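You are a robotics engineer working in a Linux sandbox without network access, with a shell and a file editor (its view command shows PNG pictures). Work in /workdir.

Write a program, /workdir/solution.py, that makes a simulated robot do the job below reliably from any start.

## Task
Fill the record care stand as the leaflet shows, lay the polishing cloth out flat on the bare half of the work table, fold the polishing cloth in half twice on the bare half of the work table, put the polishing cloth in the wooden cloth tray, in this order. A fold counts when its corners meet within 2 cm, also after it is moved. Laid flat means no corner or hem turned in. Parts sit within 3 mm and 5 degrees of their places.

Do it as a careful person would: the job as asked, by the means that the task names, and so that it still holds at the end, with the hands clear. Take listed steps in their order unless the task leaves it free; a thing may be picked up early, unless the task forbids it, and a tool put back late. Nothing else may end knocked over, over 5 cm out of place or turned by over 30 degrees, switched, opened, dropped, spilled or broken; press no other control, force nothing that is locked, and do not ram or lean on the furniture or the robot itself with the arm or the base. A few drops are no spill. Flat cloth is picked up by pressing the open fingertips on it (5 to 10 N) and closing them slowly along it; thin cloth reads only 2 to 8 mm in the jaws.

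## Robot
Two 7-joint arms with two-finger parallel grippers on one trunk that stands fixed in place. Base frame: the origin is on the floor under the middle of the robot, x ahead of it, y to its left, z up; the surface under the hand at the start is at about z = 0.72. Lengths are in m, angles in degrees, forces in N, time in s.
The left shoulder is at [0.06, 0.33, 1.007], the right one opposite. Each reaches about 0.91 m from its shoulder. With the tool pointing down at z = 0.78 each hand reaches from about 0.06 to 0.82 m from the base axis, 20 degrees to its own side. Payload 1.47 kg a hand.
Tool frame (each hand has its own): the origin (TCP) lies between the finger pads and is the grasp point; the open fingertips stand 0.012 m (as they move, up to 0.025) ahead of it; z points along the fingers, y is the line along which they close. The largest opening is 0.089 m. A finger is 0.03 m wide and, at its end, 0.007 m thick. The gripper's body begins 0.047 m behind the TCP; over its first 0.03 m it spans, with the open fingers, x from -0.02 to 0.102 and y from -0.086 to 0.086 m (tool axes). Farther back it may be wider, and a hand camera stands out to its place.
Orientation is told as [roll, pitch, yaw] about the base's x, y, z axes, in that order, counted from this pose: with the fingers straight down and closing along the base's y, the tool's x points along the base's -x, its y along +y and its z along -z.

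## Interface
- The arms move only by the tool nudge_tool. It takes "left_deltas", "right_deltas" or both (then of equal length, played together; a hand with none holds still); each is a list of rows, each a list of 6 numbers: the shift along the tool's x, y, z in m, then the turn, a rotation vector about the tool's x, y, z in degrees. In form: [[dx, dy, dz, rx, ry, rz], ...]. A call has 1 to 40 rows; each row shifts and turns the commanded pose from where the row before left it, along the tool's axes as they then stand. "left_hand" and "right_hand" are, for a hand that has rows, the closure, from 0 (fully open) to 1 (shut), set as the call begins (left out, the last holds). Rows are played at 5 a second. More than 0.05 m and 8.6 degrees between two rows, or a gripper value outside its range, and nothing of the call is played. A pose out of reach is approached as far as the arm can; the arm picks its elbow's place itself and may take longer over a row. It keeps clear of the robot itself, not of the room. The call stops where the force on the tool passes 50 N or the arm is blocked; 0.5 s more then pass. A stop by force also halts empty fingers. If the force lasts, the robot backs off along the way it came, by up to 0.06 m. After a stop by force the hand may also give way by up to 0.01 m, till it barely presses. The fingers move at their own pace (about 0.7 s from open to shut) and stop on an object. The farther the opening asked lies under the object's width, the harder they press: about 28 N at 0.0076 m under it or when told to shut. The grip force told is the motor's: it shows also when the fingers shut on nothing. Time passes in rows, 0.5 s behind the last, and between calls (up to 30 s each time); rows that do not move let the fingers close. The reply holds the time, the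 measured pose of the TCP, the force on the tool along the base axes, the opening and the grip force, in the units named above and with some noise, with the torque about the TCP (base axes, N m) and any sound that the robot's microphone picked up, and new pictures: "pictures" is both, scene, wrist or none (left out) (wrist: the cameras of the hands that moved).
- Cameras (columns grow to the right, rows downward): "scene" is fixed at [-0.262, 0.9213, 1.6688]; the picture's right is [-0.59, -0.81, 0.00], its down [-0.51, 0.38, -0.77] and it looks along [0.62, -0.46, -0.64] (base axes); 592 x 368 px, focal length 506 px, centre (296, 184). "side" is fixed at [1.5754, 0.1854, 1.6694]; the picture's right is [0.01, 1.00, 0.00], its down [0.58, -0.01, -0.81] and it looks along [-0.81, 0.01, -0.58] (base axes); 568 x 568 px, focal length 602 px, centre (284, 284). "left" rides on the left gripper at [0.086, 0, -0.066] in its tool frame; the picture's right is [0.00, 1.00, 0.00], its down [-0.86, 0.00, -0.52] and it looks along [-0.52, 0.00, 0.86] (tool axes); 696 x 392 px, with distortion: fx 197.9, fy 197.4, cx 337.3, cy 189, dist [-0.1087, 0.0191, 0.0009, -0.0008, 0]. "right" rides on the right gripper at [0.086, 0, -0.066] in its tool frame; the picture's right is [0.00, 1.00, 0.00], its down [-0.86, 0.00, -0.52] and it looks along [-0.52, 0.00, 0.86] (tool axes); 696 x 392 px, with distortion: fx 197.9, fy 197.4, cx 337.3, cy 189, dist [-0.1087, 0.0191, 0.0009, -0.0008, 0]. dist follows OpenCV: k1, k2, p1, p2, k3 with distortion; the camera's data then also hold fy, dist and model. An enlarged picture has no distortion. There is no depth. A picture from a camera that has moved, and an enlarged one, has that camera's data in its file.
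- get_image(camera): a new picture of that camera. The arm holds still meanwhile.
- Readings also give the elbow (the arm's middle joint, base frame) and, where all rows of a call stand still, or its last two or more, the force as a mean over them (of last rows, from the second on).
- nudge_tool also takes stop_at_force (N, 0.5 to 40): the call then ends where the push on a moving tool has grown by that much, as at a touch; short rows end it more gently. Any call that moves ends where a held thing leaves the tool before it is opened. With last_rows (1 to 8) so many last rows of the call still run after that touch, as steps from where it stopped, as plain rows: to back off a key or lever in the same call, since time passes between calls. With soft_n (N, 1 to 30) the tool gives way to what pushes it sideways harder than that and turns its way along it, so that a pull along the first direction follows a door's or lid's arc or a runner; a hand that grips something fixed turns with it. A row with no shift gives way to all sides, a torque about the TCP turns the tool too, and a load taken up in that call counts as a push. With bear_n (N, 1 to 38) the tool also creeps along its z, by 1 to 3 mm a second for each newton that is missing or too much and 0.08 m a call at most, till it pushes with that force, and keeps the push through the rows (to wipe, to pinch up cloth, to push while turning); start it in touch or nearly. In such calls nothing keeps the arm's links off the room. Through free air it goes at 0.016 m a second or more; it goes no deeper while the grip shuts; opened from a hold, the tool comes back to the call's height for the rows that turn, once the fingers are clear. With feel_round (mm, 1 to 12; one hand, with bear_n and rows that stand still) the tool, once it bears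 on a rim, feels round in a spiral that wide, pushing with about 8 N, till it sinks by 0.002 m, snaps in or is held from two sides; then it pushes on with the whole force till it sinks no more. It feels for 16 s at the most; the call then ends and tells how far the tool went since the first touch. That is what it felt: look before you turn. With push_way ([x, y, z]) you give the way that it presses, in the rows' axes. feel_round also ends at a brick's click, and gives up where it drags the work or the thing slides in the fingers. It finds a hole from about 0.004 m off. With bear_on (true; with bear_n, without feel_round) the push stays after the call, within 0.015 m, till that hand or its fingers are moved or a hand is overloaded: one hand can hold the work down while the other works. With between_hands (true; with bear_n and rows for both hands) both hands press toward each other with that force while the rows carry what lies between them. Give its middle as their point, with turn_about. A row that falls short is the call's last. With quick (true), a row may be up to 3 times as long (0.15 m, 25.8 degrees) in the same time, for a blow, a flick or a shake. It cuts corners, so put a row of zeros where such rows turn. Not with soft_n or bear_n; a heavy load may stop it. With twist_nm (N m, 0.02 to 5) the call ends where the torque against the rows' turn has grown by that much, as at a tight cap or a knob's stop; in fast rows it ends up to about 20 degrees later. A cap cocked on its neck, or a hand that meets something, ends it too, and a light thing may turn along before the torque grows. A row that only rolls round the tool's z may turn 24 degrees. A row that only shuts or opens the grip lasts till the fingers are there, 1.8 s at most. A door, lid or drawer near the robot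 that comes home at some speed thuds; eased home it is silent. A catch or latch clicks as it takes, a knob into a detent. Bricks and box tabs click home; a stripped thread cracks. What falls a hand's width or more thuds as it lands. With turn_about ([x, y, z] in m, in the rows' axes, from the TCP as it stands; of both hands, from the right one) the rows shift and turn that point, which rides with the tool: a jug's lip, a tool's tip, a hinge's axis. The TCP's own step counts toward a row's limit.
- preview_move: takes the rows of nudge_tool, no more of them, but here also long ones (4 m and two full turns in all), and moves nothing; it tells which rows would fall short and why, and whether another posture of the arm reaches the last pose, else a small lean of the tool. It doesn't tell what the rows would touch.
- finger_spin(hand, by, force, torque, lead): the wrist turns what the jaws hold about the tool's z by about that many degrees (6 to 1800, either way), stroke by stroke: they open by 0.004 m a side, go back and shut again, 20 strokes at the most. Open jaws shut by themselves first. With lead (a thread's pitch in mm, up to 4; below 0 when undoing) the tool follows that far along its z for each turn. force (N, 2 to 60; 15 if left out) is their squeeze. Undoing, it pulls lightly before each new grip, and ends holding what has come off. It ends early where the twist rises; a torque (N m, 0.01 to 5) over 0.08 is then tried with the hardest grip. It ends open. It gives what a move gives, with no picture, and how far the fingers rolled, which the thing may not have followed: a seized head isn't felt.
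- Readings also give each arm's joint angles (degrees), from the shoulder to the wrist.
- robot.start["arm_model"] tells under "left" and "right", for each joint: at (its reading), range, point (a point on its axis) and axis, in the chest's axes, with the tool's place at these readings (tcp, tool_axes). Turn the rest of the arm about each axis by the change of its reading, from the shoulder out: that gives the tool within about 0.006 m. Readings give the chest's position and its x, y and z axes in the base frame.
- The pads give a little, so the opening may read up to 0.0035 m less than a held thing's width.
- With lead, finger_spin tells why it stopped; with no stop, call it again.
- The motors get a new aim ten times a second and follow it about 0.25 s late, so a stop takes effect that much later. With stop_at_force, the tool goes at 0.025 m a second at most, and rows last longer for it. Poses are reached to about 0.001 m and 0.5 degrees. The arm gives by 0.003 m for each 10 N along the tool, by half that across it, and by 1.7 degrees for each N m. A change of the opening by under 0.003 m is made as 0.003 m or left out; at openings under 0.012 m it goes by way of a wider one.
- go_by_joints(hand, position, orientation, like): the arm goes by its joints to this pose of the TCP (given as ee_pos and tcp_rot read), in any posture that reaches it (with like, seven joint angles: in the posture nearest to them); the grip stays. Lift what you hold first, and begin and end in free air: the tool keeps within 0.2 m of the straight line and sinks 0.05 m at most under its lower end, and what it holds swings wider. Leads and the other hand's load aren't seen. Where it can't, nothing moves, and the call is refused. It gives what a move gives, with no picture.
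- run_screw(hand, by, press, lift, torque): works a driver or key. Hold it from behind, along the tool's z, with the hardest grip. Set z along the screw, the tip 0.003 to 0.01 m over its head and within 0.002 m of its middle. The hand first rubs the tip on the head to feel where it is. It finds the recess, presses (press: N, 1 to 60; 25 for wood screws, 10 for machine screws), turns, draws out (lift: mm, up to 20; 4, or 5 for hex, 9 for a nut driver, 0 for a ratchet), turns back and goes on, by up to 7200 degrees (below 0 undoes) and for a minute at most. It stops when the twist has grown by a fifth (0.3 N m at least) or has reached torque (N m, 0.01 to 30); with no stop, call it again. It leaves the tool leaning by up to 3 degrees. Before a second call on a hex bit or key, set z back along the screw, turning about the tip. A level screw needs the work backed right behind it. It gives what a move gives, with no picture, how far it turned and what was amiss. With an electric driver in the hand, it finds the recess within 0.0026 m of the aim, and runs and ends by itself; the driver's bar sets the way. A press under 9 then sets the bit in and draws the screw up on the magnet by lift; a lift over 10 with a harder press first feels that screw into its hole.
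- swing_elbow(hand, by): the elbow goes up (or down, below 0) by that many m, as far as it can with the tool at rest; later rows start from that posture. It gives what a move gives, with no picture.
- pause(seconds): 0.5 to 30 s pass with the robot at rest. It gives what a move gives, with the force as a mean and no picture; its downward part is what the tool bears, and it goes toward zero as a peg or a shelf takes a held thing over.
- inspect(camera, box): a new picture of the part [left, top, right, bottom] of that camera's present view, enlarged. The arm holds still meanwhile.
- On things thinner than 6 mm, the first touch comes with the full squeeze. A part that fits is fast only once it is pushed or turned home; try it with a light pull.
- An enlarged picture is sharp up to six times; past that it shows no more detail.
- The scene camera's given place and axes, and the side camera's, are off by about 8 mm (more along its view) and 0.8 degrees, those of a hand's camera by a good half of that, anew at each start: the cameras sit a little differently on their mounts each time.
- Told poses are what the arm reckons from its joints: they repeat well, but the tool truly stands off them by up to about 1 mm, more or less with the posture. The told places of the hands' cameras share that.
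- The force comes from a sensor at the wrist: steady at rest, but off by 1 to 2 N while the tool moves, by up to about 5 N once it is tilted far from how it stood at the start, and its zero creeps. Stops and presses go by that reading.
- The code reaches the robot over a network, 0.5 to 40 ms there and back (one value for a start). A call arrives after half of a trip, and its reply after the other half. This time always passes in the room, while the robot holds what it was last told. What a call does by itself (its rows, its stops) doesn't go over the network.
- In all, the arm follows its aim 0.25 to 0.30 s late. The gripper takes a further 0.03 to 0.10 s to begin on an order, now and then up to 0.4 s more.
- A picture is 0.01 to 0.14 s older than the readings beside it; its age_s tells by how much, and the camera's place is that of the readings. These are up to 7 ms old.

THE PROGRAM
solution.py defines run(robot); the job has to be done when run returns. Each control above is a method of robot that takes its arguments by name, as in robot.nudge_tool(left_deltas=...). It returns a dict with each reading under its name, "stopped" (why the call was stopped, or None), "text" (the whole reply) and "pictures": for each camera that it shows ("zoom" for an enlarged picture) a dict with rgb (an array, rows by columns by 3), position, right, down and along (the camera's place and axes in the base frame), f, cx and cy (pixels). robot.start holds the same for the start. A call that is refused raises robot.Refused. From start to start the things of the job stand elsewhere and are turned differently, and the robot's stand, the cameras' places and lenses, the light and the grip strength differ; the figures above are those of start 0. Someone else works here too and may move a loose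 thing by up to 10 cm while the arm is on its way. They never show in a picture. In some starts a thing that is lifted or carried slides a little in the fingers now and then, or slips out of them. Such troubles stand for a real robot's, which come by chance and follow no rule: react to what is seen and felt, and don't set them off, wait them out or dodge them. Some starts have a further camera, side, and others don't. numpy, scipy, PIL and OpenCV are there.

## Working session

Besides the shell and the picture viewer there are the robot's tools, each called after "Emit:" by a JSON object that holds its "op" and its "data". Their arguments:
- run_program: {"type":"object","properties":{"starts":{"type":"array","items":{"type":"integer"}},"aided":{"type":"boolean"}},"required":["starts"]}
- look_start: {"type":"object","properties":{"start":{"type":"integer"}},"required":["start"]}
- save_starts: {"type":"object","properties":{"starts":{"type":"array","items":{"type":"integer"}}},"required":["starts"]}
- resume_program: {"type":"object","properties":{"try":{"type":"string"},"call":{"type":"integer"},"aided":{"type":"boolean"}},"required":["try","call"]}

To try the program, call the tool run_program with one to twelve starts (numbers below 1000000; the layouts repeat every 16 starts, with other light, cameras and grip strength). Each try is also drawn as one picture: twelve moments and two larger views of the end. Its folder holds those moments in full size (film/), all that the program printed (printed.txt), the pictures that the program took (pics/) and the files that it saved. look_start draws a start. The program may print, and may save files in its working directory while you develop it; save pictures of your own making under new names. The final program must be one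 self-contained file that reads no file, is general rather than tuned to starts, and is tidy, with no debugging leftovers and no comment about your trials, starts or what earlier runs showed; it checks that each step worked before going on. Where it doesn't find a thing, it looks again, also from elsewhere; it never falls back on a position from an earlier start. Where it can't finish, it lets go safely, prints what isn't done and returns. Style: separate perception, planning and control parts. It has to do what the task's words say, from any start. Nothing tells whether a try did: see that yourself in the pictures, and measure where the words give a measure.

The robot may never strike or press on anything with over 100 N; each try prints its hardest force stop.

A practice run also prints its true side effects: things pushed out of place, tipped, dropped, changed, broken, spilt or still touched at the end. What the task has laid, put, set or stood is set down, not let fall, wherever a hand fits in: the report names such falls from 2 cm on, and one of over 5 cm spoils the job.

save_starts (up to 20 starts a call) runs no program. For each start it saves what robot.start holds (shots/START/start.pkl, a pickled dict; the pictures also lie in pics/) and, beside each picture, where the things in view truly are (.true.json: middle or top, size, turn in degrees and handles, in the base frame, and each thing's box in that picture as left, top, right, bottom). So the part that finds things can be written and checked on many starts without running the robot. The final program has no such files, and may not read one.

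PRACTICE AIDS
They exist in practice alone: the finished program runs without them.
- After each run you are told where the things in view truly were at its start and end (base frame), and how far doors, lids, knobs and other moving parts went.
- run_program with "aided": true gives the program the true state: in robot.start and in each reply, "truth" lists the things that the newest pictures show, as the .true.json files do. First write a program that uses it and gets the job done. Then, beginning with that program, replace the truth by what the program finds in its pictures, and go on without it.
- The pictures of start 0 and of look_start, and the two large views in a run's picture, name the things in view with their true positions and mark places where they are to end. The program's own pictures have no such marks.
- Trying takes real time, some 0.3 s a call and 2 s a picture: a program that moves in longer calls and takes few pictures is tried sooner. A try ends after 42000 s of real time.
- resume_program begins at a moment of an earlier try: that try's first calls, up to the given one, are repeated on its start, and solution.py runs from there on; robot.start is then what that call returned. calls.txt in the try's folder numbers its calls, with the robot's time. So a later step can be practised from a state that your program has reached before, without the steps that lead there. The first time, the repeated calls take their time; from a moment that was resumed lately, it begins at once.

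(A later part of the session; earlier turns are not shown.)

```bash
cd /workdir; python sq.py 094; for d in runs/094*; do echo $d $(grep -h -E "> (fold_first|fold_second|put_away|INTRAY|unfold)|  bench" $d/log.txt | awk '{print $1,$3}' | tr '\n' ' '); done
```

```text
094_start39 [127:21] out [146:41] spr [168:76] [172:78] NEAR [204:100] smooth [225:100] F1 FORCED SWING [273:100] F1 [292:52 f1 m317] shift [300:51 f1 m317] F2 [336:26 f2 m27] unfold out [356:31] spr [374:29] [378:30] out [401:29] out [418:34] spr [439:37] spr [459:32] loosen out lay_out [479:18] out [497:21] lay_out [503:21]  real 7950
094_start41 [93:21] out [109:32] spr [129:72] [133:73] NEAR [166:99] smooth [186:100] F1 FORCED SWING [231:100] F1 [251:53 f1 m317] shift [259:51 f1 m316] F2 [291:26 f2 m20] unfold out [311:39] spr !nothing !nothing [337:17] out [357:36] spr [381:65] [385:66] NEAR [417:96] smooth [437:98] F1 [457:52 f1 m314] shift [465:51 f1 m312] F2 [498:25 f2 m21] unfold out [517:47] spr [540:87] [544:91]  real 8082
094_start42 [97:21] out [113:32] spr [133:49] spr [157:80] NEAR [191:99] smooth [211:100] F1 [230:51 f1 m316] shift [239:51 f1 m315] F2 [271:26 f2 m18] FORCED unfold out [293:38] spr [317:81] [321:85] NEAR [353:87] smooth [373:88] pull [382:89] SWING [427:94] pull [436:96] smooth [456:98] F1 [476:50 f1 m314] shift [484:51 f1 m315] F2 [515:27 f2 m7] settle [531:26 f2 m7] shift [540:25 f2 m8] shift [549:25 f2 m8] put_away [565:26 f2 m7]  real 7985
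094_start43 
094_start44 [96:21] out [115:41] spr [140:44] spr [170:79] NEAR [202:98] smooth [223:100] F1 [243:50 f1 m315] shift [252:51 f1 m314] F2 [287:26 f2 m7] settle [303:25 f2 m6] shift [312:26 f2 m6] put_away FORCED unfold out [331:35] spr [355:54] spr [379:46] out [397:28] spr [418:30] spr [438:30] out [457:36] spr [477:36] [481:37]  real 7761
094_start47 [95:21] out [114:44] spr [137:75] [141:76] NEAR [173:97] smooth [193:100] F1 [213:51 f1 m315] shift [221:51 f1 m312] F2 [255:27 f2 m27] unfold out [276:42] spr [298:41] spr [323:39] out [342:32] spr [367:33] spr [389:65] NEAR [423:98] smooth [444:98] SWING [489:100]  real 7458
094_start48 [106:21] out [121:35] spr [140:59] spr [167:58] SWING [215:74] turn_over [232:55] NEAR [264:93] smooth [282:95] SWING [325:100] F1 [344:51 f1 m317] shift [352:51 f1 m317] F2 [386:27 f2 m21] settle [402:26 f2 m29] unfold out [421:29] spr [442:35] spr [472:39]  real 7939
094_start50 [118:21] out !nothing [139:22] out [158:45] spr [179:76] [183:78] NEAR [215:99] smooth [235:100] F1 [255:53 f1 m318] shift [263:51 f1 m317] F2 [297:26 f2 m28] FORCED unfold out [315:35] spr [341:41] spr !stopped in row 11 (left hand !stopped in row 11 (left hand [365:45] out [385:33] spr [407:48] spr [433:52] out [451:35] spr [470:84] [474:84] NEAR [506:99]  real 7857
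094_start52 [136:21] out [152:44] spr [176:81] [180:82] NEAR [211:100] F1 FORCED SWING [257:100] SWING [302:100] F1 [320:52 f1 m317] shift [328:50 f1 m316] shift [336:50 f1 m315] F2 [369:26 f2 m21] settle [385:29 f2 m59] unfold out [406:36] spr [430:50] spr !nothing !nothing [451:24] out [467:35] spr [491:59] [495:61] NEAR [529:96]  real 7597
094_start56 [95:21] out [113:41] spr [137:70] [141:71] NEAR [172:99] F1 [191:51 f1 m317] shift [199:50 f1 m315] F2 [231:26 f2 m9] FORCED unfold out [252:38] spr [276:67] [280:73] NEAR [314:88] SWING [361:100] F1 [379:51 f1 m317] shift [387:50 f1 m316] F2 [420:27 f2 m9] settle [436:26 f2 m9] shift [445:26 f2 m10] put_away [461:27 f2 m9] INTRAY  real 7108
094_start62 [94:21] out [111:43] spr [130:67] [134:68] NEAR [164:99] smooth [183:99] F1 [201:52 f1 m319] shift [209:51 f1 m321] shift [217:50 f1 m318] F2 [250:27 f2 m24] unfold out !nothing !nothing [276:27] out [295:34] spr [319:64] spr [343:36] out !nothing [364:35] loosen out lay_out [386:24] out [401:34] spr [423:60] [427:60] NEAR [458:94] smooth [477:100] F1 [497:52 f1 m317] shift [505:51 f1 m316] F2 [537:26 f2 m20] settle [553:26 f2 m18] shift [562:26 f2 m19]  real 8031
094_start65 [94:21] out [112:38] spr [140:68] [144:69] NEAR [179:99] smooth [200:99] F1 [219:52 f1 m319] shift [228:50 f1 m319] F2 [261:26 f2 m23] settle [277:26 f2 m18] shift [286:26 f2 m19] put_away [302:25 f2 m17] INTRAY FORCED unfold out [321:32] spr [346:33] spr [369:34] out [387:37] spr [414:38] spr [442:43] out [465:26]  real 7515
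runs/094_start39 267.9 [470. 449.7 fold_first 536.4 fold_first 591.5 fold_second 654.9 unfold
runs/094_start41 158.7 [369.2 325.6 fold_first 417.5 fold_first 473.2 fold_second 535.1 unfold 806.4 fold_first 862.4 fold_second 920.1 unfold
runs/094_start42 166.4 [369.5 372.6 fold_first 429.0 fold_second 486.4 unfold 824.9 fold_first 880.3 fold_second 996.5 put_away
runs/094_start43
runs/094_start44 165.1 [470.3 395.9 fold_first 452.6 fold_second 564.0 put_away 564.0 unfold
runs/094_start47 165.4 [469.6 346.3 fold_first 402.2 fold_second 468.2 unfold
runs/094_start48 190.6 [369.9 621.0 fold_first 676.4 fold_second 764.4 unfold
runs/094_start50 216.3 [419. 436.8 fold_first 493.6 fold_second 559.4 unfold
runs/094_start52 262.5 [421.1 395.2 fold_first 562.5 fold_first 628.6 fold_second 717.8 unfold
runs/094_start56 169.0 [369.8 311.8 fold_first 371.1 fold_second 428.5 unfold 660.5 fold_first 714.9 fold_second 824.3 put_away 854.7 INTRAY
runs/094_start62 168.1 [320.3 331.7 fold_first 399.6 fold_second 463.1 unfold 854.1 fold_first 911.4 fold_second
runs/094_start65 164.6 [469.4 368.8 fold_first 425.4 fold_second 530.4 put_away 562.1 INTRAY 562.1 unfold
```

```bash
cd /workdir && cat src/h_stand.py; grep -v " #" runs/094_start43/log.txt | tail -50 | cut -c1-220
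```

```text
# ======================================================================================
# The job, step 1: filling the stand
# ======================================================================================

PARKED = ([0.40, 0.33, 1.05], 45)
RESTING = {"left": Pose([0.34, 0.58, 1.05], tool_axes(0, 0, 80)), "right": Pose([0.36, -0.36, 1.05], tool_axes(0, 0, -50))}
FIRST_LOOKS = (([0.34, 0.36, 1.13], 30), ([0.36, 0.55, 1.13], 15), ([0.36, 0.15, 1.13], 60), ([0.48, 0.40, 1.16], 90))
BOARD_LOOKS = (([-0.17, -0.13, 0.35], 30), ([-0.19, 0.14, 0.35], 20), ([0.0, 0.08, 0.34], 150), ([-0.03, -0.16, 0.33], 95))
IN_HAND_SPREAD = np.array([0.003, 0.003, 0.003, 0.05, 0.05, 0.02])


@dataclass
class Load:
    """A part in the hand: its grasp, where it came from and its pose in the tool's frame. as_seen is that
    pose as a picture alone told it when the part was taken, and merit the evidence for it."""
    part: Part
    grasp: Grasp
    origin: Pose
    in_hand: Pose
    as_seen: Pose
    merit: float

    def tool_for(self, place):
        """The pose of the tool that has the part at a place."""
        return place.carrying(self.in_hand.inverse())


class StandWork:
    """Finds the board, the stand and the parts, and puts the parts in their places with the left hand."""

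    side = "left"

    def __init__(self, rig):
        self.rig = rig
        self.board = self.stand = self.load = None
        self.loose = {}
        self.seated = set()

    # ---- what is where ----

    def other_parts(self, but=None):
        places = {**self.loose, **{part: self.seat(part) for part in self.seated}}
        return [body for part, body in places.items() if part is not but]

    def things(self, but=None):
        return [self.stand, *self.other_parts(but)]

    def obstacles(self, but=None):
        return [Body(LEAFLET, self.stand.at, self.stand.axes), *self.things(but)]

    def seat(self, part):
        return Body(part.shape, self.stand.world([*part.seat, STAND_FLOOR]), self.stand.axes)

    def note(self, part, body):
        """Notes that a part was seen as body, or that its place isn't known (None)."""
        self.loose.pop(part, None)
        self.seated.discard(part)
        if body is None:
            return
        seat = self.seat(part)
        if apart(body.at, seat.at) < 0.003 and (part.is_round or abs(wrapped(body.yaw - seat.yaw, 180)) < 4):
            self.seated.add(part)
        else:
            self.loose[part] = body

    def floor_under(self, point):
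        """The height of what is under a point: the stand's plate, the board or the table."""
        for body, level in ((self.stand, BOARD_Z + STAND_FLOOR), (self.board, BOARD_Z)):
            if body.distance(at_height(point, body.at[2] + 0.003)[None])[0] < 0:
                return level
        return TABLE_Z

    # ---- looking ----

    def look_at_board(self, offset, turn, half=0.16):
        """A view of the board from a camera place given in the board's frame."""
        middle, eye = at_height(self.board.at, BOARD_Z), self.board.world(offset)
        self.travel(look_pose(self.side, eye, middle, yaw_for(self.side, eye, turn)), WIDEST_GAP)
        return self.rig.look(self.side, np.vstack([around(middle, half), around(self.board.world([0.085, 0.03, 0.11]), 0.06)]))

    def find_stand(self):
        """Finds the board, the stand and the parts, and with them how the hand's camera sits."""
        camera, enough = self.rig.cameras[self.side], 0.6 - 0.035 * len(self.seated)
        mount = camera.mount
        self.stand, self.loose, self.seated = None, {}, set()
        for eye, turn in FIRST_LOOKS:
            eye = np.array(eye)
            self.travel(look_pose(self.side, eye, np.array([0.6, eye[1], BOARD_Z]), yaw_for(self.side, eye, turn)), WIDEST_GAP)
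            self.board = find_board(self.rig.look(self.side))
            if self.board is None:
                continue
            view = self.rig.look(self.side, around(at_height(self.board.at, BOARD_Z), 0.16))
            balance_colours(view, self.board)
            if sight_stand(view, self.board, 0.75 * enough) is None:
                continue
            views = [self.look_at_board(*look) for look in BOARD_LOOKS]
            found = settle_stand(views, self.board, enough)
            if found:
                self.board, self.stand = found
                self.search(PARTS, views)
                return
            camera.mount = mount
        raise Unfinished("the record care stand wasn't found")

    def follow_stand(self, views):
        """Brings the stand's place up to date, with a new search if the views don't show it near the old one."""
        stand = locate(views, [self.stand], 0.004, self.other_parts(), 0.4)
        if stand is None:
            self.find_stand()
        else:
            self.stand = stand
        return stand is not None

    def search(self, parts, views):
        """Searches the views for some parts: in their places first, and then all round the board."""
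        for part in parts:
            self.note(part, locate(views, [self.seat(part)], 0.002, self.things(part), 0.45))
        for part in parts:
            turns = [0] if part.is_round else range(-90, 90, 6)
            for level in (BOARD_Z, BOARD_Z + STAND_FLOOR, TABLE_Z):
                if part not in self.seated and part not in self.loose:
                    guesses = [Body(part.shape, at_height(self.board.at, level), about_up(self.stand.yaw + turn)) for turn in turns]
                    self.note(part, locate(views, guesses, 0.26, self.things(), 0.5, possible=lambda body: self.floor_under(body.at) == level))

    def find_part(self, part):
        """Looks for a part from one side after another."""
        views = []
        for look in (*BOARD_LOOKS[::-1], ([-0.22, 0.0, 0.42], 25)):
            views.append(self.look_at_board(*look, half=0.22))
            if len(views) >= 2 and self.follow_stand(views[-2:]):
                self.search([part], views[-2:])
            if part in self.seated or part in self.loose:
                return
        raise Setback(f"the {part.name} isn't to be seen")

    def close_view(self, body):
        return self.rig.look(self.side, np.vstack([body.skin(0.02), body.skin(0.02) * 1.25 - body.middle * 0.25, around(body.at, 0.04)]))

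    def recheck(self, part, body, reach):
        """Notes the part where a close look shows it near body, or else forgets it. Returns what was seen."""
        seen = locate([self.close_view(body)], [body], reach, self.things(part), 0.38)
        self.note(part, seen)
        return seen

    def seen_in_hand(self, view, body, others):
        """The held body's pose in the tool's frame as the view alone tells it, and the evidence for that."""
        body = fit(body, view, others, IN_HAND_SPREAD, (0.005, 0.004, 0.003, 0.002, 0.0015, 0.001, 0.001))
        return self.rig.pose(self.side).relative(body), evidence(view, body, others)

    # ---- moving ----

    def travel(self, goal, gap=None):
        """Goes to goal over all that stands about; a load is carried low and slowly."""
        skin = hand_shape(max(self.rig.gap(self.side), gap or 0)).skin(0.015)
        obstacles = [TABLE]
        if self.stand is not None:
            obstacles += [self.board, *self.things(self.load and self.load.part)]
        if self.load:
            skin = np.vstack([skin, self.load.in_hand.world(self.load.part.shape.skin(0.008))])
        path = route(self.side, self.rig.pose(self.side), goal, skin, obstacles, 0.010 if self.load else 0.025)
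        stopped = self.rig.move({self.side: path}, 0.12 if self.load else 0.2, None if gap is None else {self.side: gap})
        if stopped:
            raise Setback(stopped)

    def rise(self, height):
        self.rig.move({self.side: [self.rig.pose(self.side).shifted(UP * height)]}, 0.08)

    def is_holding(self):
        return self.load is not None and self.rig.gap(self.side) > 0.006 + max(self.load.grasp.width - 0.012, 0)

    # ---- handling a part ----

    def pick(self, part):
        """Takes a part, having made sure from close by that it is still there."""
        for _ in range(3):
            body = self.loose[part]
            grasp = plan_grasp(self.side, part, body, self.seat(part), self.obstacles(part))
            if grasp is None:
                raise Setback(f"there is no room to take the {part.name}")
            rise = part.shape.height - grasp.pose.at[2] + 0.045
            self.travel(body.carrying(grasp.pose).shifted(UP * rise), grasp.opening)
            seen = self.recheck(part, body, 0.016)
            if seen is None:
                raise Setback(f"the {part.name} isn't where it was")
            if part in self.seated:
                raise Setback(f"the {part.name} sits in its place already")
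            if apart(seen.at, body.at) < 0.005:
                break
        else:
            raise Setback(f"the {part.name} doesn't stay where it is seen")
        origin = Pose(seen.at, body.axes if part.is_round else seen.axes)
        goal = origin.carrying(grasp.pose)
        if self.rig.move({self.side: [goal.shifted(UP * (rise - 0.012)), goal]}, 0.05, stop_at_force=4):
            raise Setback(f"the fingers met something on the way to the {part.name}")
        self.rig.hold([self.side], 4, grasp.width - 0.012)
        if not -0.005 < self.rig.gap(self.side) - grasp.width < 0.003:
            raise Setback(f"the {part.name} isn't between the fingers")
        view, others = self.close_view(seen), self.things(part)
        held = seen.put(origin)
        held = fit(held, view, others, LEVEL_SPREAD * [1, 1, 1, 1, 1, not part.is_round])
        in_hand = self.rig.pose(self.side).relative(held)
        self.load = Load(part, grasp, origin, in_hand, *self.seen_in_hand(view, held, others))
        self.note(part, None)

    def note_slide(self, view):
        """Brings the load's pose in the hand up to date if the view clearly shows that it has slid."""
        load, others = self.load, self.things()
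        expected = self.seat(load.part).put(self.rig.pose(self.side).carrying(load.as_seen))
        unmoved = evidence(view, expected, others)
        seen, merit = self.seen_in_hand(view, expected, others)
        if unmoved < 0.6 * load.merit and merit > max(0.75 * load.merit, unmoved + 0.2):
            load.in_hand = seen.carrying(load.as_seen.relative(load.in_hand))
            load.as_seen = seen

    def aim(self):
        """Looks at the held part and at its place. Returns the tool's pose that has the part seated."""
        part = self.load.part
        held = self.seat(part).put(self.rig.pose(self.side).carrying(self.load.in_hand))
        view = self.rig.look(self.side, np.vstack([held.skin(0.02), around(self.seat(part).at, 0.06)]))
        if not self.is_holding():
            raise Setback(f"the {part.name} has slipped out")
        self.note_slide(view)
        others = [held, *self.other_parts()]
        stand = fit(self.stand, view, others, searches=(0.003, 0.002, 0.0015, 0.001))
        if evidence(view, stand, others) < 0.35:
            raise Setback("the stand isn't where it was")
        self.stand = stand
        return self.load.tool_for(self.seat(part))

    def insert(self, goal):
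        """Lowers the load into its place, feeling for it if it lands on the rim. Returns whether it is home."""
        def is_home():
            return self.rig.pose(self.side).at[2] < goal.at[2] + 0.0025

        above = goal.shifted(UP * (self.load.part.depth + 0.004))
        self.rig.move({self.side: [above]}, 0.04, rest=1)
        self.rig.settle(self.side, above)
        self.rig.move({self.side: [goal.shifted(UP * -0.003)]}, 0.012, rest=0, stop_at_force=3)
        if not is_home() and self.is_holding():
            down = [float(way) for way in -UP @ self.rig.pose(self.side).axes]
            self.rig.hold([self.side], 4, bear_n=6, feel_round=3, push_way=down)
        return is_home()

    def let_go(self):
        load, self.load = self.load, None
        self.rig.hold([self.side], 3, max(load.grasp.release, self.rig.gap(self.side) + 0.006))
        self.rise(load.part.shape.height - load.grasp.pose.at[2] + 0.045)

    def put_in(self, part):
        self.pick(part)
        for _ in range(3):
            self.travel(self.load.tool_for(self.seat(part)).shifted(UP * (part.depth + 0.014)))
            if self.insert(self.aim()):
                self.let_go()
                self.recheck(part, self.seat(part), 0.002)
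                return
        raise Setback(f"the {part.name} doesn't go into its place")

    def back_off(self):
        """After a setback: sets down what is held where it came from, and lifts the hand clear."""
        if self.is_holding():
            goal = self.load.tool_for(self.load.origin)
            try:
                self.travel(goal.shifted(UP * 0.02))
            except Setback:
                pass
        if self.is_holding():
            self.rig.move({self.side: [self.rig.pose(self.side).shifted(UP * -0.06)]}, 0.025, rest=0, stop_at_force=3)
            self.let_go()
        elif self.rig.pose(self.side).at[2] < 0.9:
            self.rig.hold([self.side], 2, min(self.rig.gap(self.side) + 0.006, WIDEST_GAP))
            self.rise(0.06)
        self.load = None

    def fill(self):
        """Puts the parts in, in the leaflet's order, and checks at the end that they all sit."""
        self.rig.move({"right": [RESTING["right"]]})
        self.rig.take_posture(self.side, *PARKED)
        self.find_stand()
        for _ in range(3):
            for part in PARTS:
                self.see_to(part)
            views = [self.look_at_board(*look) for look in BOARD_LOOKS[::3]]
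            if self.follow_stand(views):
                self.search(PARTS, views)
            if len(self.seated) == len(PARTS):
                return
        raise Unfinished("not all parts stay in their places in the stand")

    def see_to(self, part):
        trouble = f"the {part.name} doesn't sit in its place"
        for _ in range(7):
            try:
                if part not in self.seated and part not in self.loose:
                    self.find_part(part)
                if part in self.seated:
                    return
                self.put_in(part)
            except Setback as setback:
                trouble = str(setback)
                self.back_off()
                self.note(part, None)
        raise Unfinished(trouble)
155.8 > find_part bubble level
163.0   search ['level:[-0.8 -0.  -0.1]']
163.0 > put_in bubble level
163.0 > pick bubble level
170.6   recheck (array([0.9, 0.4, 0. ]), array([ 0.1,  0.4, -0.1]))
177.0   slide  [-0.2 -0.1 -0.7] [ 0.  -0.2 -0. ] ev0 0.99 unmoved 0.76 fit 1.00 stand ev 0.32
177.0 < SETBACK put_in the stand isn't where it was
177.0 > back_off
184.8 > find_part bubble level
192.0   search ['level:[-0.3  0.2 -0.1]']
192.0 > put_in bubble level
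192.0 > pick bubble level
199.9   recheck (array([0.7, 0.1, 0. ]), array([ 0.4,  0.4, -0.1]))
206.6   slide  [-0.1  0.2 -0. ] [ 0.3 -0.1  0. ] ev0 1.00 unmoved 0.98 fit 1.00 stand ev 0.33
206.6 < SETBACK put_in the stand isn't where it was
206.6 > back_off
214.3 > find_part bubble level
221.6   search ['level:[-0.  -0.1 -0.1]']
221.6 > put_in bubble level
221.6 > pick bubble level
229.7   recheck (array([0.6, 0.4, 0. ]), array([ 0.6,  0.3, -0.1]))
236.3   slide  [-0.  -0.   0.3] [ 0.2 -0.1  0. ] ev0 1.00 unmoved 0.98 fit 0.98 stand ev 0.32
236.3 < SETBACK put_in the stand isn't where it was
236.3 > back_off
244.1 > find_part bubble level
251.3   search ['level:[-0.3  0.2 -0.1]']
251.3 > put_in bubble level
251.3 > pick bubble level
259.3   recheck (array([0.8, 0.6, 0. ]), array([ 0.5,  0.8, -0.1]))
265.7   slide  [-0.2  0.1  0.5] [ 0.6 -0.1  0. ] ev0 1.00 unmoved 0.98 fit 1.00 stand ev 0.33
265.7 < SETBACK put_in the stand isn't where it was
265.7 > back_off
273.3 > find_part bubble level
280.5   search ['level:[-0.4 -0.2 -0.1]']
280.5 > put_in bubble level
280.5 > pick bubble level
288.6   recheck (array([0.7, 0.4, 0. ]), array([ 0.3,  0.3, -0.1]))
295.1   slide  [-0.2  0.1 -0.4] [ 0.4 -0.1  0. ] ev0 0.99 unmoved 0.93 fit 0.98 stand ev 0.31
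295.1 < SETBACK put_in the stand isn't where it was
295.1 > back_off
302.7 > find_part bubble level
309.9   search ['level:[-0.1  0.1 -0.1]']
309.9 > put_in bubble level
309.9 > pick bubble level
318.3   recheck (array([0.6, 0.5, 0. ]), array([ 0.5,  0.7, -0.1]))
324.7   slide  [ 0.1  0.1 -0.4] [ 0.3 -0.2 -0. ] ev0 0.99 unmoved 0.98 fit 0.96 stand ev 0.31
324.7 < SETBACK put_in the stand isn't where it was
324.7 > back_off
332.3 > back_off
335.6 done real 1074
```

```bash
cd /workdir && cat f2.py; echo ------; cat f3.py; echo ------; cat f5.py; echo -----; cat f6.py; echo; cat pk.py; cat pick.py
```

```text
import glob,re,sys,numpy as np,ast,pickle
from lib import *
np.set_printoptions(precision=0,suppress=True,linewidth=200)
for d in sorted(sum([glob.glob('runs/'+p+'*') for p in sys.argv[1:]],[])):
    try: L=open(d+'/log.txt').read().split('\n')
    except: continue
    s=int(d.split('start')[1]); b=pickle.load(open('cache/bench%d.pkl'%s,'rb')); fr=Pose(b[2],b[3])
    last=None; st=None; seen=False; cur={}
    for l in L:
        for m in re.finditer(r' ([lr]) \[([^\]]*)\] \[([^\]]*)\] gap ([\d.-]+) g(-?\d+)',l):
            cur[m.group(1)]=(Pose(np.array(m.group(2).split(),float)/1000,tool_axes(*np.array(m.group(3).split(),float))),float(m.group(4)),int(m.group(5)))
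        m=re.search(r'TRUE (\[\[.*\]\]) open ([\d.]+) top (\d+)',l)
        if 'SEEN' in l: seen=True
        if st is not None and 'GAPS pinched' in l:
            ax=st['ax']; mid=st['mid']
            off=lambda h:((fr.local(fingertips(cur[h][0]))*1000-mid)@ax)
            st['txt']+=' offL %.1f offR %.1f gapL %.1f g%d gapR %.1f %s'%(off('l'),off('r'),cur['l'][1],cur['l'][2],cur['r'][1],l.split(']')[-1])
        if m:
            k=np.array(ast.literal_eval(m.group(1)),float)
            if st is not None and seen:
                q=k[st['ix']]; u=np.array([1.,0,0])
                print(d[5:],st['txt'],'=> lag vs far-inner: fo %.0f ni %.0f no %.0f'%tuple(q[[0,3,2],0]-q[1,0]),'dy',q[[0,3,2],1]-q[1,1],'z',q[:,2],'top',m.group(3),'MEET',l.split('MEET')[-1] if 'MEET' in l else ''); st=None
            if seen: last=k; 
            if seen and k[:,2].max()<99: pass
            seen=False
            if float(m.group(2))>.9: flat=k
        if '> fold_first' in l: p=last; order=[np.argmin(p[:,0]-p[:,1]),np.argmax(p[:,0]+p[:,1]),np.argmin(p[:,0]+p[:,1]),np.argmax(p[:,0]-p[:,1])]
        if '> fold_second' in l:
            q=last[order]; ax=unit(at_height(q[0]+q[1]-q[2]-q[3],0)); mid=q.mean(0)
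            st={'ix':order,'ax':ax,'mid':mid,'txt':'shear far %.0f near %.0f'%((q[0]-q[1])@ax,(q[2]-q[3])@ax)}; seen=False
------
import glob,re,sys,numpy as np,ast,pickle
from lib import *
for d in sorted(sum([glob.glob('runs/'+p+'*') for p in sys.argv[1:]],[])):
    try: L=open(d+'/log.txt').read().split('\n')
    except: continue
    s=int(d.split('start')[1]); b=pickle.load(open('cache/bench%d.pkl'%s,'rb')); fr=Pose(b[2],b[3])
    last=None; st=None; seen=False; cur={}; pin=None; pre={}
    for l in L:
        for m in re.finditer(r' ([lr]) \[([^\]]*)\] \[([^\]]*)\] gap ([\d.-]+) g(-?\d+)',l):
            h=m.group(1); cur[h]=(Pose(np.array(m.group(2).split(),float)/1000,tool_axes(*np.array(m.group(3).split(),float))),float(m.group(4)),int(m.group(5)))
            if 'bear_n' not in l and st and not (h=='r' and st.get('ridge')): pre[h]=cur[h]
        if st and 'GAPS ridge' in l: st['ridge']=cur['r']
        m=re.search(r'TRUE (\[\[.*\]\]) open ([\d.]+) top (\d+)',l)
        if 'SEEN' in l: seen=True; sl=l
        if st is not None and 'GAPS pinched' in l: pin=l
        if m:
            k=np.array(ast.literal_eval(m.group(1)),float)
            if pin:
                q=k[st['ix']]; ax=st['ax']; T=lambda c:fr.local(fingertips(c[0]))*1000; t=T(cur['l']); c=st['c']
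                print(d[5:],'edge %.2f'%fr.at[0],'cmd L %.1f R %.1f'%((T(pre['l'])-c)@ax,(T(pre['r'])-c)@ax),'end L %.1f R %.1f'%((t-c)@ax,(T(st['ridge'])-c)@ax),'seen-true %.1f'%((c-st['mid'])@ax),
                  '| pinch off outer %.1f inner %.1f'%((t-(q[0]+q[2])/2)@ax,(t-(q[1]+q[3])/2)@ax),'len outer %.0f inner %.0f'%((q[0]-q[2])@ax,(q[1]-q[3])@ax),'gap',cur['l'][1],pin.split(']')[-1]); pin=None
            if seen: last=k; st=None
            seen=False
        if '> fold_first' in l: p=last; order=[np.argmin(p[:,0]-p[:,1]),np.argmax(p[:,0]+p[:,1]),np.argmin(p[:,0]+p[:,1]),np.argmax(p[:,0]-p[:,1])]
        if '> fold_second' in l:
            q=last[order]; ax=unit(at_height(q[0]+q[1]-q[2]-q[3],0)); mid=q.mean(0)
            c=np.array([*map(float,re.search(r'\[([^\]]*)\]',sl).group(1).split()),0])
            st={'ix':order,'ax':ax,'mid':mid,'c':c}; seen=False
------
import glob,re,sys,numpy as np,ast,pickle
from lib import *
np.set_printoptions(precision=0,suppress=True,linewidth=200)
def shear(p):
    o=[np.argmin(p[:,0]-p[:,1]),np.argmax(p[:,0]+p[:,1]),np.argmin(p[:,0]+p[:,1]),np.argmax(p[:,0]-p[:,1])]
    nl,fl,nr,fr_=p[o][:,:2]; u=(nl-nr+fl-fr_); u/=np.linalg.norm(u); return o,((nl+nr-fl-fr_)/2)@u,np.degrees(np.arctan2(-u[0],u[1]))
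for d in sorted(sum([glob.glob('runs/'+p+'*') for p in sys.argv[1:]],[])):
    try: L=open(d+'/log.txt').read().split('\n')
    except: continue
    out=[]; order=None
    for i,l in enumerate(L):
        m=re.search(r'> (lift_by|swing|smooth|turn|wipe|fold_first|shift|straighten)',l)
        if m: out.append(m.group(1)[:6])
        if '> fold_first' in l: order=shear(k)[0]; out.append('ord%s'%''.join(map(str,order)))
        if 'SEEN' in l and 'TRUE' in L[i+1]:
            m=re.search(r'TRUE (\[\[.*\]\]) open ([\d.]+)',L[i+1]); k=np.array(ast.literal_eval(m.group(1)),float)
            if 'f0' in l and float(m.group(2))>.93: out.append('[%.1f yaw %.1f]'%shear(k)[1:])
            if 'f1' in l and order:
                q=k[order]; ax=unit(at_height(q[0]+q[1]-q[2]-q[3],0)); out.append('<%.0f %.0f e%s>'%((q[0]-q[1])@ax,(q[2]-q[3])@ax,l.split('excess')[-1].strip()))
    if order: print(d[5:],' '.join(out))
-----
import glob,re,sys,numpy as np,ast,pickle
np.set_printoptions(precision=0,suppress=True,linewidth=200)
R=[]
for d in sorted(sum([glob.glob('runs/'+p+'*') for p in sys.argv[1:]],[])):
    try: L=open(d+'/log.txt').read().split('\n')
    except: continue
    prev=''
    for i,l in enumerate(L):
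        if '> fold_first' in l:
            R.append((np.linalg.norm(k[0]-k[2])-np.linalg.norm(k[1]-k[3]),d[5:],prev,round(np.linalg.norm(k[0]-k[2])),round(np.linalg.norm(k[1]-k[3])),np.linalg.norm(k-np.roll(k,1,0),axis=1),m.group(2),m.group(3)))
        mm=re.search(r'> (lift_by|swing|smooth|turn|wipe)',l)
        if mm: prev=mm.group(1)
        if 'SEEN' in l and 'TRUE' in L[i+1]:
            m=re.search(r'TRUE (\[\[.*\]\]) open ([\d.]+) top (\d+)',L[i+1]); k=np.array(ast.literal_eval(m.group(1)),float)
for r in sorted(R,key=lambda r:r[0]): print('%.1f'%r[0],*r[1:])

import glob,cv2,numpy as np,sys,re,ast,pickle
from lib import *
# raw zoom of packets after fold 2: pk.py RUN.. 
ims=[]
for d in sorted(sum([glob.glob('runs/'+p+'*') for p in sys.argv[3:]],[])):
    try: L=open(d+'/log.txt').read().split('\n')
    except: continue
    last=None
    for i,l in enumerate(L):
        m=re.search(r'#(\d+) look left',l)
        if m: last=int(m.group(1))
        if 'SEEN f2' in l:
            f=glob.glob(d+'/s%03d_state.png'%last)
            if not f: continue
            c=np.array(re.search(r'\[([^\]]*)\]',l).group(1).split(),float)
            meet=re.search(r'top (\d+).*MEET (\d+)',L[i+1])
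            ims.append((d,last,c,meet.groups()))
k=float(sys.argv[1]); cols=int(sys.argv[2]); out=[]
for d,n,c,meet in ims:
    s=int(d.split('start')[1]); b=pickle.load(open('cache/bench%d.pkl'%s,'rb')); fr=Pose(b[2],b[3])
    p=pickle.load(open(d+'/v%03d.pkl'%n,'rb')); cam=Camera(); cam.mount,cam.gains=p[2],p[3]
    v=View(p[0],cam,[])
    pl=Plan(fr.carrying(Pose([c[0]/1000,c[1]/1000,0.006])),0.105,0.001/k)
    im=pl.of(v,v.rgb)[::-1,::-1,::-1].astype(np.uint8).copy()
    cv2.putText(im,'%s %d top%s m%s'%(d[5:].replace('_start',':'),n,*meet),(2,11),0,.38,(255,255,255),1); out.append(im)
out+=[0*out[0]]*(-len(out)%cols)
cv2.imwrite('v/a.png',np.vstack([np.hstack(out[i:i+cols]) for i in range(0,len(out),cols)]))
import glob,cv2,numpy as np,sys
# pick.py RUN scale cols start:call ... -> v/a.png
run,k,cols=sys.argv[1],float(sys.argv[2]),int(sys.argv[3]); ims=[]
for a in sys.argv[4:]:
    s,cs=a.split(':')
    for c in cs.split(','):
        for f in sorted(glob.glob(f'runs/{run}_start{s}/s{c}_*.png')):
            i=cv2.imread(f); i=cv2.resize(i,(int(461*k),int(351*k)),interpolation=cv2.INTER_AREA); cv2.putText(i,s+f.split('/')[-1][:-4],(3,12),0,.4,(255,255,255),1); ims.append(i)
ims+=[0*ims[0]]*(-len(ims)%cols)
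cv2.imwrite('v/a.png',np.vstack([np.hstack(ims[i:i+cols]) for i in range(0,len(ims),cols)]))
```

```bash
cd /workdir && awk '/> fold_first/{p=1} p{print} /> unfold/{if(p)exit}' runs/094_start47/log.txt | cut -c1-260
```

```text
346.3 > fold_first
351.0 #194 nudge 19 {'left_hand': 0.48, 'right_hand': 0.48} l [641.1 182.  778.7] [ 0.4 -0.4 89.1] gap 46.4 g0 F[0.3 0.3 0.1] r [638.6 -79.2 778.3] [ -0.3  -0.2 -90.7] gap 45.9 g0 F[0.3 0.2 0. ] 
351.0 #195 look left
351.0   DISAGREE 0.0 cm2
351.9 #196 nudge 1  l [642.1 180.7 773.8] [ 0.   0.1 89.6] gap 46.4 g0 F[ 0.4 -0.1  0.2] r [639.8 -78.3 773.1] [  0.2   0.2 -90.7] gap 45.6 g0 F[0.2 0.4 0. ] 
353.7 #197 nudge 6  l [642.7 180.8 746.7] [-0.1  0.1 89.6] gap 46.4 g0 F[0.6 0.1 0.2] r [639.1 -78.  747.1] [  0.1  -0.2 -90.7] gap 45.6 g0 F[-0.3  0.1  0.4] 
354.6 #198 nudge 2 {'bear_n': 10} l [644.2 180.3 744.5] [-0.1  0.1 89.7] gap 46.7 g2 F[-1.7  0.8  8.7] r [639.9 -77.6 744.6] [  0.1  -0.3 -90.6] gap 46.4 g1 F[-1.3 -1.   7.3] 
356.4 #199 nudge 3 {'bear_n': 10} l [645.6 180.  744.4] [-0.3 -0.1 89.3] gap 45.9 g1 F[0.7 0.1 8.1] r [641.1 -77.4 744.4] [ -0.2  -0.2 -90.7] gap 46.7 g2 F[-2.1 -0.8 10.5] 
357.6 #200 nudge 3 {'bear_n': 10} l [645.9 180.  744.3] [-0.2 -0.1 89.3] gap 46.4 g2 F[-0.1  0.3 10.2] r [641.9 -77.5 744.2] [ -0.6   0.  -90.7] gap 46.7 g2 F[ 0.1 -0.4  9.3] 
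358.8 #201 nudge 3 {'bear_n': 10} l [645.9 179.9 744.3] [-0.2 -0.1 89.3] gap 46.4 g2 F[-0.2  0.5 10. ] r [642.  -77.5 744.1] [ -0.6   0.  -90.7] gap 46.7 g2 F[-0.2 -0.8 10.5] 
359.9 #202 nudge 3 {'left_hand': 0.57, 'right_hand': 0.57, 'bear_n': 10} l [646.5 179.8 745.5] [-0.2 -0.1 89.3] gap 36.7 g2 F[1.  0.4 9.6] r [642.  -76.8 745.1] [ -0.4   0.1 -90.3] gap 38.3 g1 F[-0.1  0.4 10.4] 
361.1 #203 nudge 3 {'left_hand': 0.66, 'right_hand': 0.66, 'bear_n': 10} l [646.1 179.7 746.2] [ 0.1 -0.1 89.2] gap 27.3 g1 F[ 0.   0.1 11. ] r [643.3 -77.  746.2] [ -0.5  -0.1 -90.3] gap 29.2 g2 F[2.2 0.6 9.1] 
362.3 #204 nudge 3 {'left_hand': 0.75, 'right_hand': 0.75, 'bear_n': 10} l [645.8 180.2 746.4] [-0.1  0.  89.1] gap 20.0 g0 F[ 0.4 -0.3  9.8] r [643.  -77.2 746.4] [ -0.2   0.1 -90.4] gap 19.2 g2 F[ 1.5 -0.7  9.9] 
363.5 #205 nudge 3 {'left_hand': 1.0, 'right_hand': 1.0, 'bear_n': 10} l [646.  179.9 745.9] [-0.4  0.2 89.4] gap 2.4 g9 F[ 0.9 -0.1  9.4] r [643.1 -76.7 745.9] [ -0.2   0.  -90.4] gap 2.4 g6 F[0.9 0.  9.6] 
364.8 #206 nudge 4  l [643.3 180.6 762.9] [ 0.3  0.2 89.5] gap 2.4 g8 F[ 0.9  0.2 -0.3] r [639.8 -78.3 763. ] [ -1.1  -0.1 -90.4] gap 2.4 g6 F[-0.2  0.2  0. ] 
368.6 #207 nudge 16  l [430.  176.5 904.5] [ 0.2 -0.3 90. ] gap 2.4 g8 F[ 0.4  0.3 -0.2] r [429.3 -81.3 903.6] [  0.   -0.1 -90.3] gap 2.4 g7 F[ 0.4  0.3 -0.2] 
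372.8 #208 nudge 18  l [630.4 174.7 750.2] [-0.1  0.2 89.5] gap 1.9 g8 F[0.7 0.3 0. ] r [629.4 -82.1 749.8] [  0.3   0.2 -90.3] gap 2.4 g6 F[-0.1  0.2  0.1] 
374.0 #209 nudge 2 {'left_hand': 0.8, 'right_hand': 0.8} l [630.4 174.7 750.2] [-0.1  0.2 89.5] gap 18.1 g0 F[ 0.5  0.2 -0.3] r [629.4 -82.1 749.8] [  0.3   0.3 -90.3] gap 18.4 g0 F[0.1 0.3 0.1] 
376.2 #210 nudge 8  l [661.4 175.2 746.5] [ 0.   0.2 90. ] gap 18.1 g0 F[ 1.1 -0.1  2.4] r [660.4 -82.2 746.3] [ -0.3  -0.2 -89.8] gap 18.1 g0 F[0.2 0.1 0.5] 
377.8 #211 nudge 5  l [660.7 174.6 825.9] [ 0.   0.2 90. ] gap 18.1 g0 F[ 0.6  0.2 -0.2] r [659.8 -82.6 826.4] [ -0.3  -0.2 -89.8] gap 18.4 g0 F[-0.1  0.   0. ] 
382.8 #212 nudge 22 {'left_hand': 1.0} l [ 629.6   46.  1078.2] [ 0.  -3.1  0. ] gap 0.0 g20 F[ 0.5  0.2 -0.3] r [ 359.9 -359.3 1049.2] [  0.1  -0.1 -50.3] gap 18.4 g0 F[ 0.   0.2 -0.1] 
382.8 #213 look left
382.8   SEEN f1 area 0.50 [94.8 -0.6] -0.2 sides [-3. -2. -4. -3.] [2. 2. 2. 1.] corners [2. 3. 0. 4.] excess [2.5 0.8] uneven 0.010
382.8   TRUE [[19, -159, 5], [20, 155, 4], [21, 156, 1], [19, -157, 4]] open 0.51 top 6 sides [  2. 314.   3. 313.] MEET 315
382.8 > shift
389.3 #214 nudge 28 {'left_hand': 0.1} l [564.3  46.7 770. ] [ -0.2   0.  179.7] gap 79.9 g0 F[0.8 0.3 0.1] 
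390.1 #215 nudge 1  l [564.4  47.  765.8] [ -0.2   0.  179.7] gap 79.9 g0 F[ 0.7  0.  -0.1] 
391.9 #216 nudge 6  l [564.6  45.9 739. ] [  0.3  -0.1 179.2] gap 79.9 g0 F[0.8 0.  0.2] 
392.8 #217 nudge 2 {'bear_n': 5} l [565.3  45.5 737.2] [  0.2   0.  179.2] gap 80.5 g1 F[-0.4  0.4  3.8] 
396.6 #218 nudge 16 {'bear_n': 5} l [647.1   6.  736.8] [ 0.1  0.2 89.6] gap 80.7 g1 F[0.3 0.9 5.1] 
398.2 #219 nudge 5  l [645.3   6.  812.6] [ 0.   0.2 89.6] gap 79.9 g0 F[0.6 0.1 0. ] 
402.2 #220 nudge 17 {'left_hand': 1.0} l [ 630.5   45.5 1079.1] [ 0.2 -2.8 -0.3] gap 0.0 g21 F[ 0.6  0.3 -0.1] r [ 360.  -359.8 1050. ] [  0.1  -0.1 -49.8] gap 18.4 g0 F[ 0.   0.5 -0.1] 
402.2 #221 look left
402.2   SEEN f1 area 0.50 [177.  -40.1] -86.7 sides [-3. -2. -3. -2.] [2. 4. 3. 2.] corners [3. 4. 1. 5.] excess [ 1.3 -0.2] uneven 0.011
402.2   TRUE [[15, 27, 5], [327, 45, 4], [327, 45, 1], [17, 27, 4]] open 0.51 top 7 sides [  2. 312.   3. 310.] MEET 312
402.2 > fold_second
411.3 #222 nudge 40 {'left_hand': 0.48, 'right_hand': 0.48} l [646.6 126.2 789.3] [  0.   -0.2 -87. ] gap 45.9 g0 F[0.7 0.2 0.1] r [ 649.3 -134.   776.9] [ 0.1  0.  93.1] gap 46.4 g0 F[-0.2  0.5 -0.1] 
412.1 #223 nudge 1  l [646.6 126.1 789.4] [  0.   -0.2 -87. ] gap 45.9 g0 F[0.7 0.3 0.1] r [ 649.4 -134.2  776.9] [ 0.1  0.  93.1] gap 46.4 g0 F[-0.2  0.4  0.1] 
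412.1 #224 look left
412.1   DISAGREE 0.0 cm2
414.4 #225 nudge 8  l [645.1  56.2 783.9] [  0.1   0.3 -87. ] gap 45.9 g0 F[ 0.6  0.3 -0.1] r [649.9 -63.4 773.2] [ 0.1  0.1 93.1] gap 45.9 g0 F[-0.1  0.3 -0.1] 
416.1 #226 nudge 6  l [646.3  56.3 758.4] [  0.   -0.2 -86.4] gap 45.9 g0 F[0.3 0.2 0. ] r [650.7 -63.9 746.8] [ 0.1  0.  93.1] gap 46.4 g0 F[0.  0.2 0.2] 
417.7 #227 nudge 2 {'bear_n': 15} r [653.2 -62.3 744.5] [-0.3 -0.5 93.2] gap 45.9 g2 F[-1.9 -1.4 12.1] 
418.9 #228 nudge 3 {'bear_n': 15} r [654.3 -62.2 744.2] [ 0.2 -0.5 93. ] gap 46.4 g3 F[-2.4 -1.3 14.9] 
420.1 #229 nudge 3 {'bear_n': 15} r [655.4 -62.2 743.9] [ 0.6 -0.6 93. ] gap 46.4 g3 F[-1.  -0.9 14.4] 
421.2 #230 nudge 3 {'right_hand': 0.57, 'bear_n': 15} r [655.8 -61.7 745.3] [ 0.5 -0.8 92.9] gap 37.5 g2 F[ 0.2 -0.2 14.9] 
422.4 #231 nudge 3 {'right_hand': 0.66, 'bear_n': 15} r [656.5 -61.4 745.9] [ 0.4 -0.9 92.8] gap 28.4 g2 F[ 1.   0.2 15.2] 
423.6 #232 nudge 3 {'right_hand': 0.75, 'bear_n': 15} r [656.3 -61.  746.3] [ 0.1 -0.6 92.8] gap 18.4 g2 F[ 0.5  0.  14.7] 
424.8 #233 nudge 3 {'right_hand': 1.0, 'bear_n': 15} r [656.6 -61.6 745.8] [ 0.1 -0.5 92.8] gap 3.5 g8 F[ 2.3  0.4 14.3] 
424.8   GAPS ridge [(45.9, 0), (3.5, 8)] 
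426.7 #234 nudge 7 {'left_hand': 0.19} l [645.9  56.3 767.5] [  0.1  -0.2 -86.9] gap 72.1 g0 F[ 0.3  0.3 -0.1] r [651.4 -62.7 762.5] [ 0.9 -0.2 92.8] gap 3.5 g8 F[ 0.2  0.3 -0.3] 
426.7 #235 look left
426.7   TENT LEN 300 line [177.  -40.1   0. ]
426.7   TRUE [[18, 11, 5], [325, 28, 4], [326, 28, 1], [20, 12, 4]] open 0.48 top 33 sides [  2. 307.   3. 306.] MEET 308
428.6 #236 nudge 6  l [645.6  55.9 741.7] [  0.2   0.3 -87. ] gap 72.1 g0 F[0.5 0.2 0. ] 
430.4 #237 nudge 2 {'bear_n': 10} l [647.5  55.7 739.8] [  0.2   0.2 -87. ] gap 72.4 g2 F[-1.   0.3  8.8] 
431.6 #238 nudge 3 {'bear_n': 10} l [647.8  55.6 739.7] [  0.    0.3 -87. ] gap 72.4 g4 F[-0.2  0.8  9.2] 
432.8 #239 nudge 3 {'left_hand': 0.28, 'bear_n': 10} l [649.7  54.8 742.4] [ -0.1   0.2 -87. ] gap 61.3 g3 F[ 0.8  0.1 10.8] 
433.9 #240 nudge 3 {'left_hand': 0.37, 'bear_n': 10} l [649.6  54.8 743.8] [  0.3   0.1 -87.1] gap 54.3 g2 F[ 1.4 -0.1 10.2] 
435.1 #241 nudge 3 {'left_hand': 0.46, 'bear_n': 10} l [649.3  54.7 745.1] [  0.3   0.1 -87.1] gap 45.1 g2 F[ 1.3 -0.3 10.8] 
436.8 #242 nudge 3 {'left_hand': 0.55, 'bear_n': 10} l [648.4  54.6 745.9] [  0.2   0.  -87.1] gap 39.2 g1 F[ 0.7 -0.2 10.3] 
438.0 #243 nudge 3 {'left_hand': 0.64, 'bear_n': 10} l [648.7  54.7 746.5] [  0.2   0.  -87.2] gap 30.0 g2 F[ 0.1  0.2 10.7] 
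439.2 #244 nudge 3 {'left_hand': 0.73, 'bear_n': 10} l [648.7  54.7 746.9] [  0.1   0.  -87.2] gap 20.8 g2 F[ 0.   0.2 10.3] 
441.1 #245 nudge 3 {'left_hand': 1.0, 'bear_n': 10} l [649.   55.  746.9] [ -0.1   0.1 -87.1] gap 12.7 g24 F[-0.5  0.4 10. ] 
441.1 #246 look left
441.1   GAPS pinched [(12.7, 24), (3.5, 7)] LEN 236
441.1 #247 look left
441.1   TRUE [[53, 35, 3], [295, 41, 6], [304, 41, 1], [54, 34, 2]] open 0.41 top 33 sides [  2. 242.  10. 250.] MEET 251
445.2 #248 nudge 17  l [427.9  11.6 888.3] [ -0.7   0.1 -90.2] gap 11.9 g22 F[ 0.5  0.  -0.3] r [ 429.7 -107.9  910.6] [-0.1  0.  90. ] gap 3.5 g8 F[ 0.3  0.4 -0.1] 
449.1 #249 nudge 17  l [619.8  10.4 749.3] [  0.1   0.1 -90.2] gap 11.9 g22 F[ 0.  -0.1  1.6] r [ 618.5 -106.8  764.8] [ 0.1  0.1 89.9] gap 3.5 g7 F[ 0.2  0.3 -0.2] 
454.9 #250 nudge 2 {'left_hand': 0.8, 'right_hand': 0.8} l [619.6  10.1 749. ] [  0.1   0.2 -90.2] gap 16.5 g0 F[0.2 0.1 0.3] r [ 618.5 -106.8  764.9] [ 0.1  0.1 89.9] gap 17.5 g0 F[ 0.2  0.2 -0.1] 
456.9 #251 nudge 7  l [619.8  10.5 816. ] [  0.1  -0.4 -90.2] gap 16.5 g0 F[ 0.4  0.1 -0.1] r [ 618.9 -106.8  815.8] [ 0.1  0.1 89.9] gap 17.5 g0 F[ 0.2  0.5 -0.3] 
458.9 #252 nudge 7  l [618.9  91.6 855.9] [  0.    0.1 -90.1] gap 16.5 g0 F[ 0.6  0.1 -0.1] r [ 618.7 -188.5  855.4] [ 0.1  0.1 89.9] gap 17.5 g0 F[ 0.   0.6 -0.1] 
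467.5 #253 nudge 40 {'left_hand': 1.0} l [ 629.7   45.7 1078. ] [ 0.  -3.  -0.3] gap 0.0 g19 F[ 0.5  0.1 -0.2] r [ 359.2 -360.4 1048.1] [  0.4   0.2 -50.3] gap 17.5 g0 F[0.2 0.4 0.1] 
468.2 #254 nudge 1  l [ 629.7   45.8 1078.2] [ 0.  -3.  -0.2] gap 0.0 g19 F[ 0.5  0.  -0.3] r [ 359.4 -360.4 1048.1] [  0.4   0.2 -50.4] gap 17.5 g0 F[0.2 0.3 0. ] 
468.2 #255 look left
468.2   SEEN f2 area 0.27 [ 96.  -79.5] -2.4 sides [-11.  -6.  -3.  -4.] [-2.  1. -1. -0.] corners [ 1. -0.  3.  2.] excess [8.3 6.2] uneven 0.021
468.2   TRUE [[26, 5, 7], [27, -5, 1], [10, -17, 5], [22, 1, 6]] open 0.27 top 20 sides [ 6. 12. 21. 22.] MEET 27
468.2 #256 look left
468.2 > unfold
```

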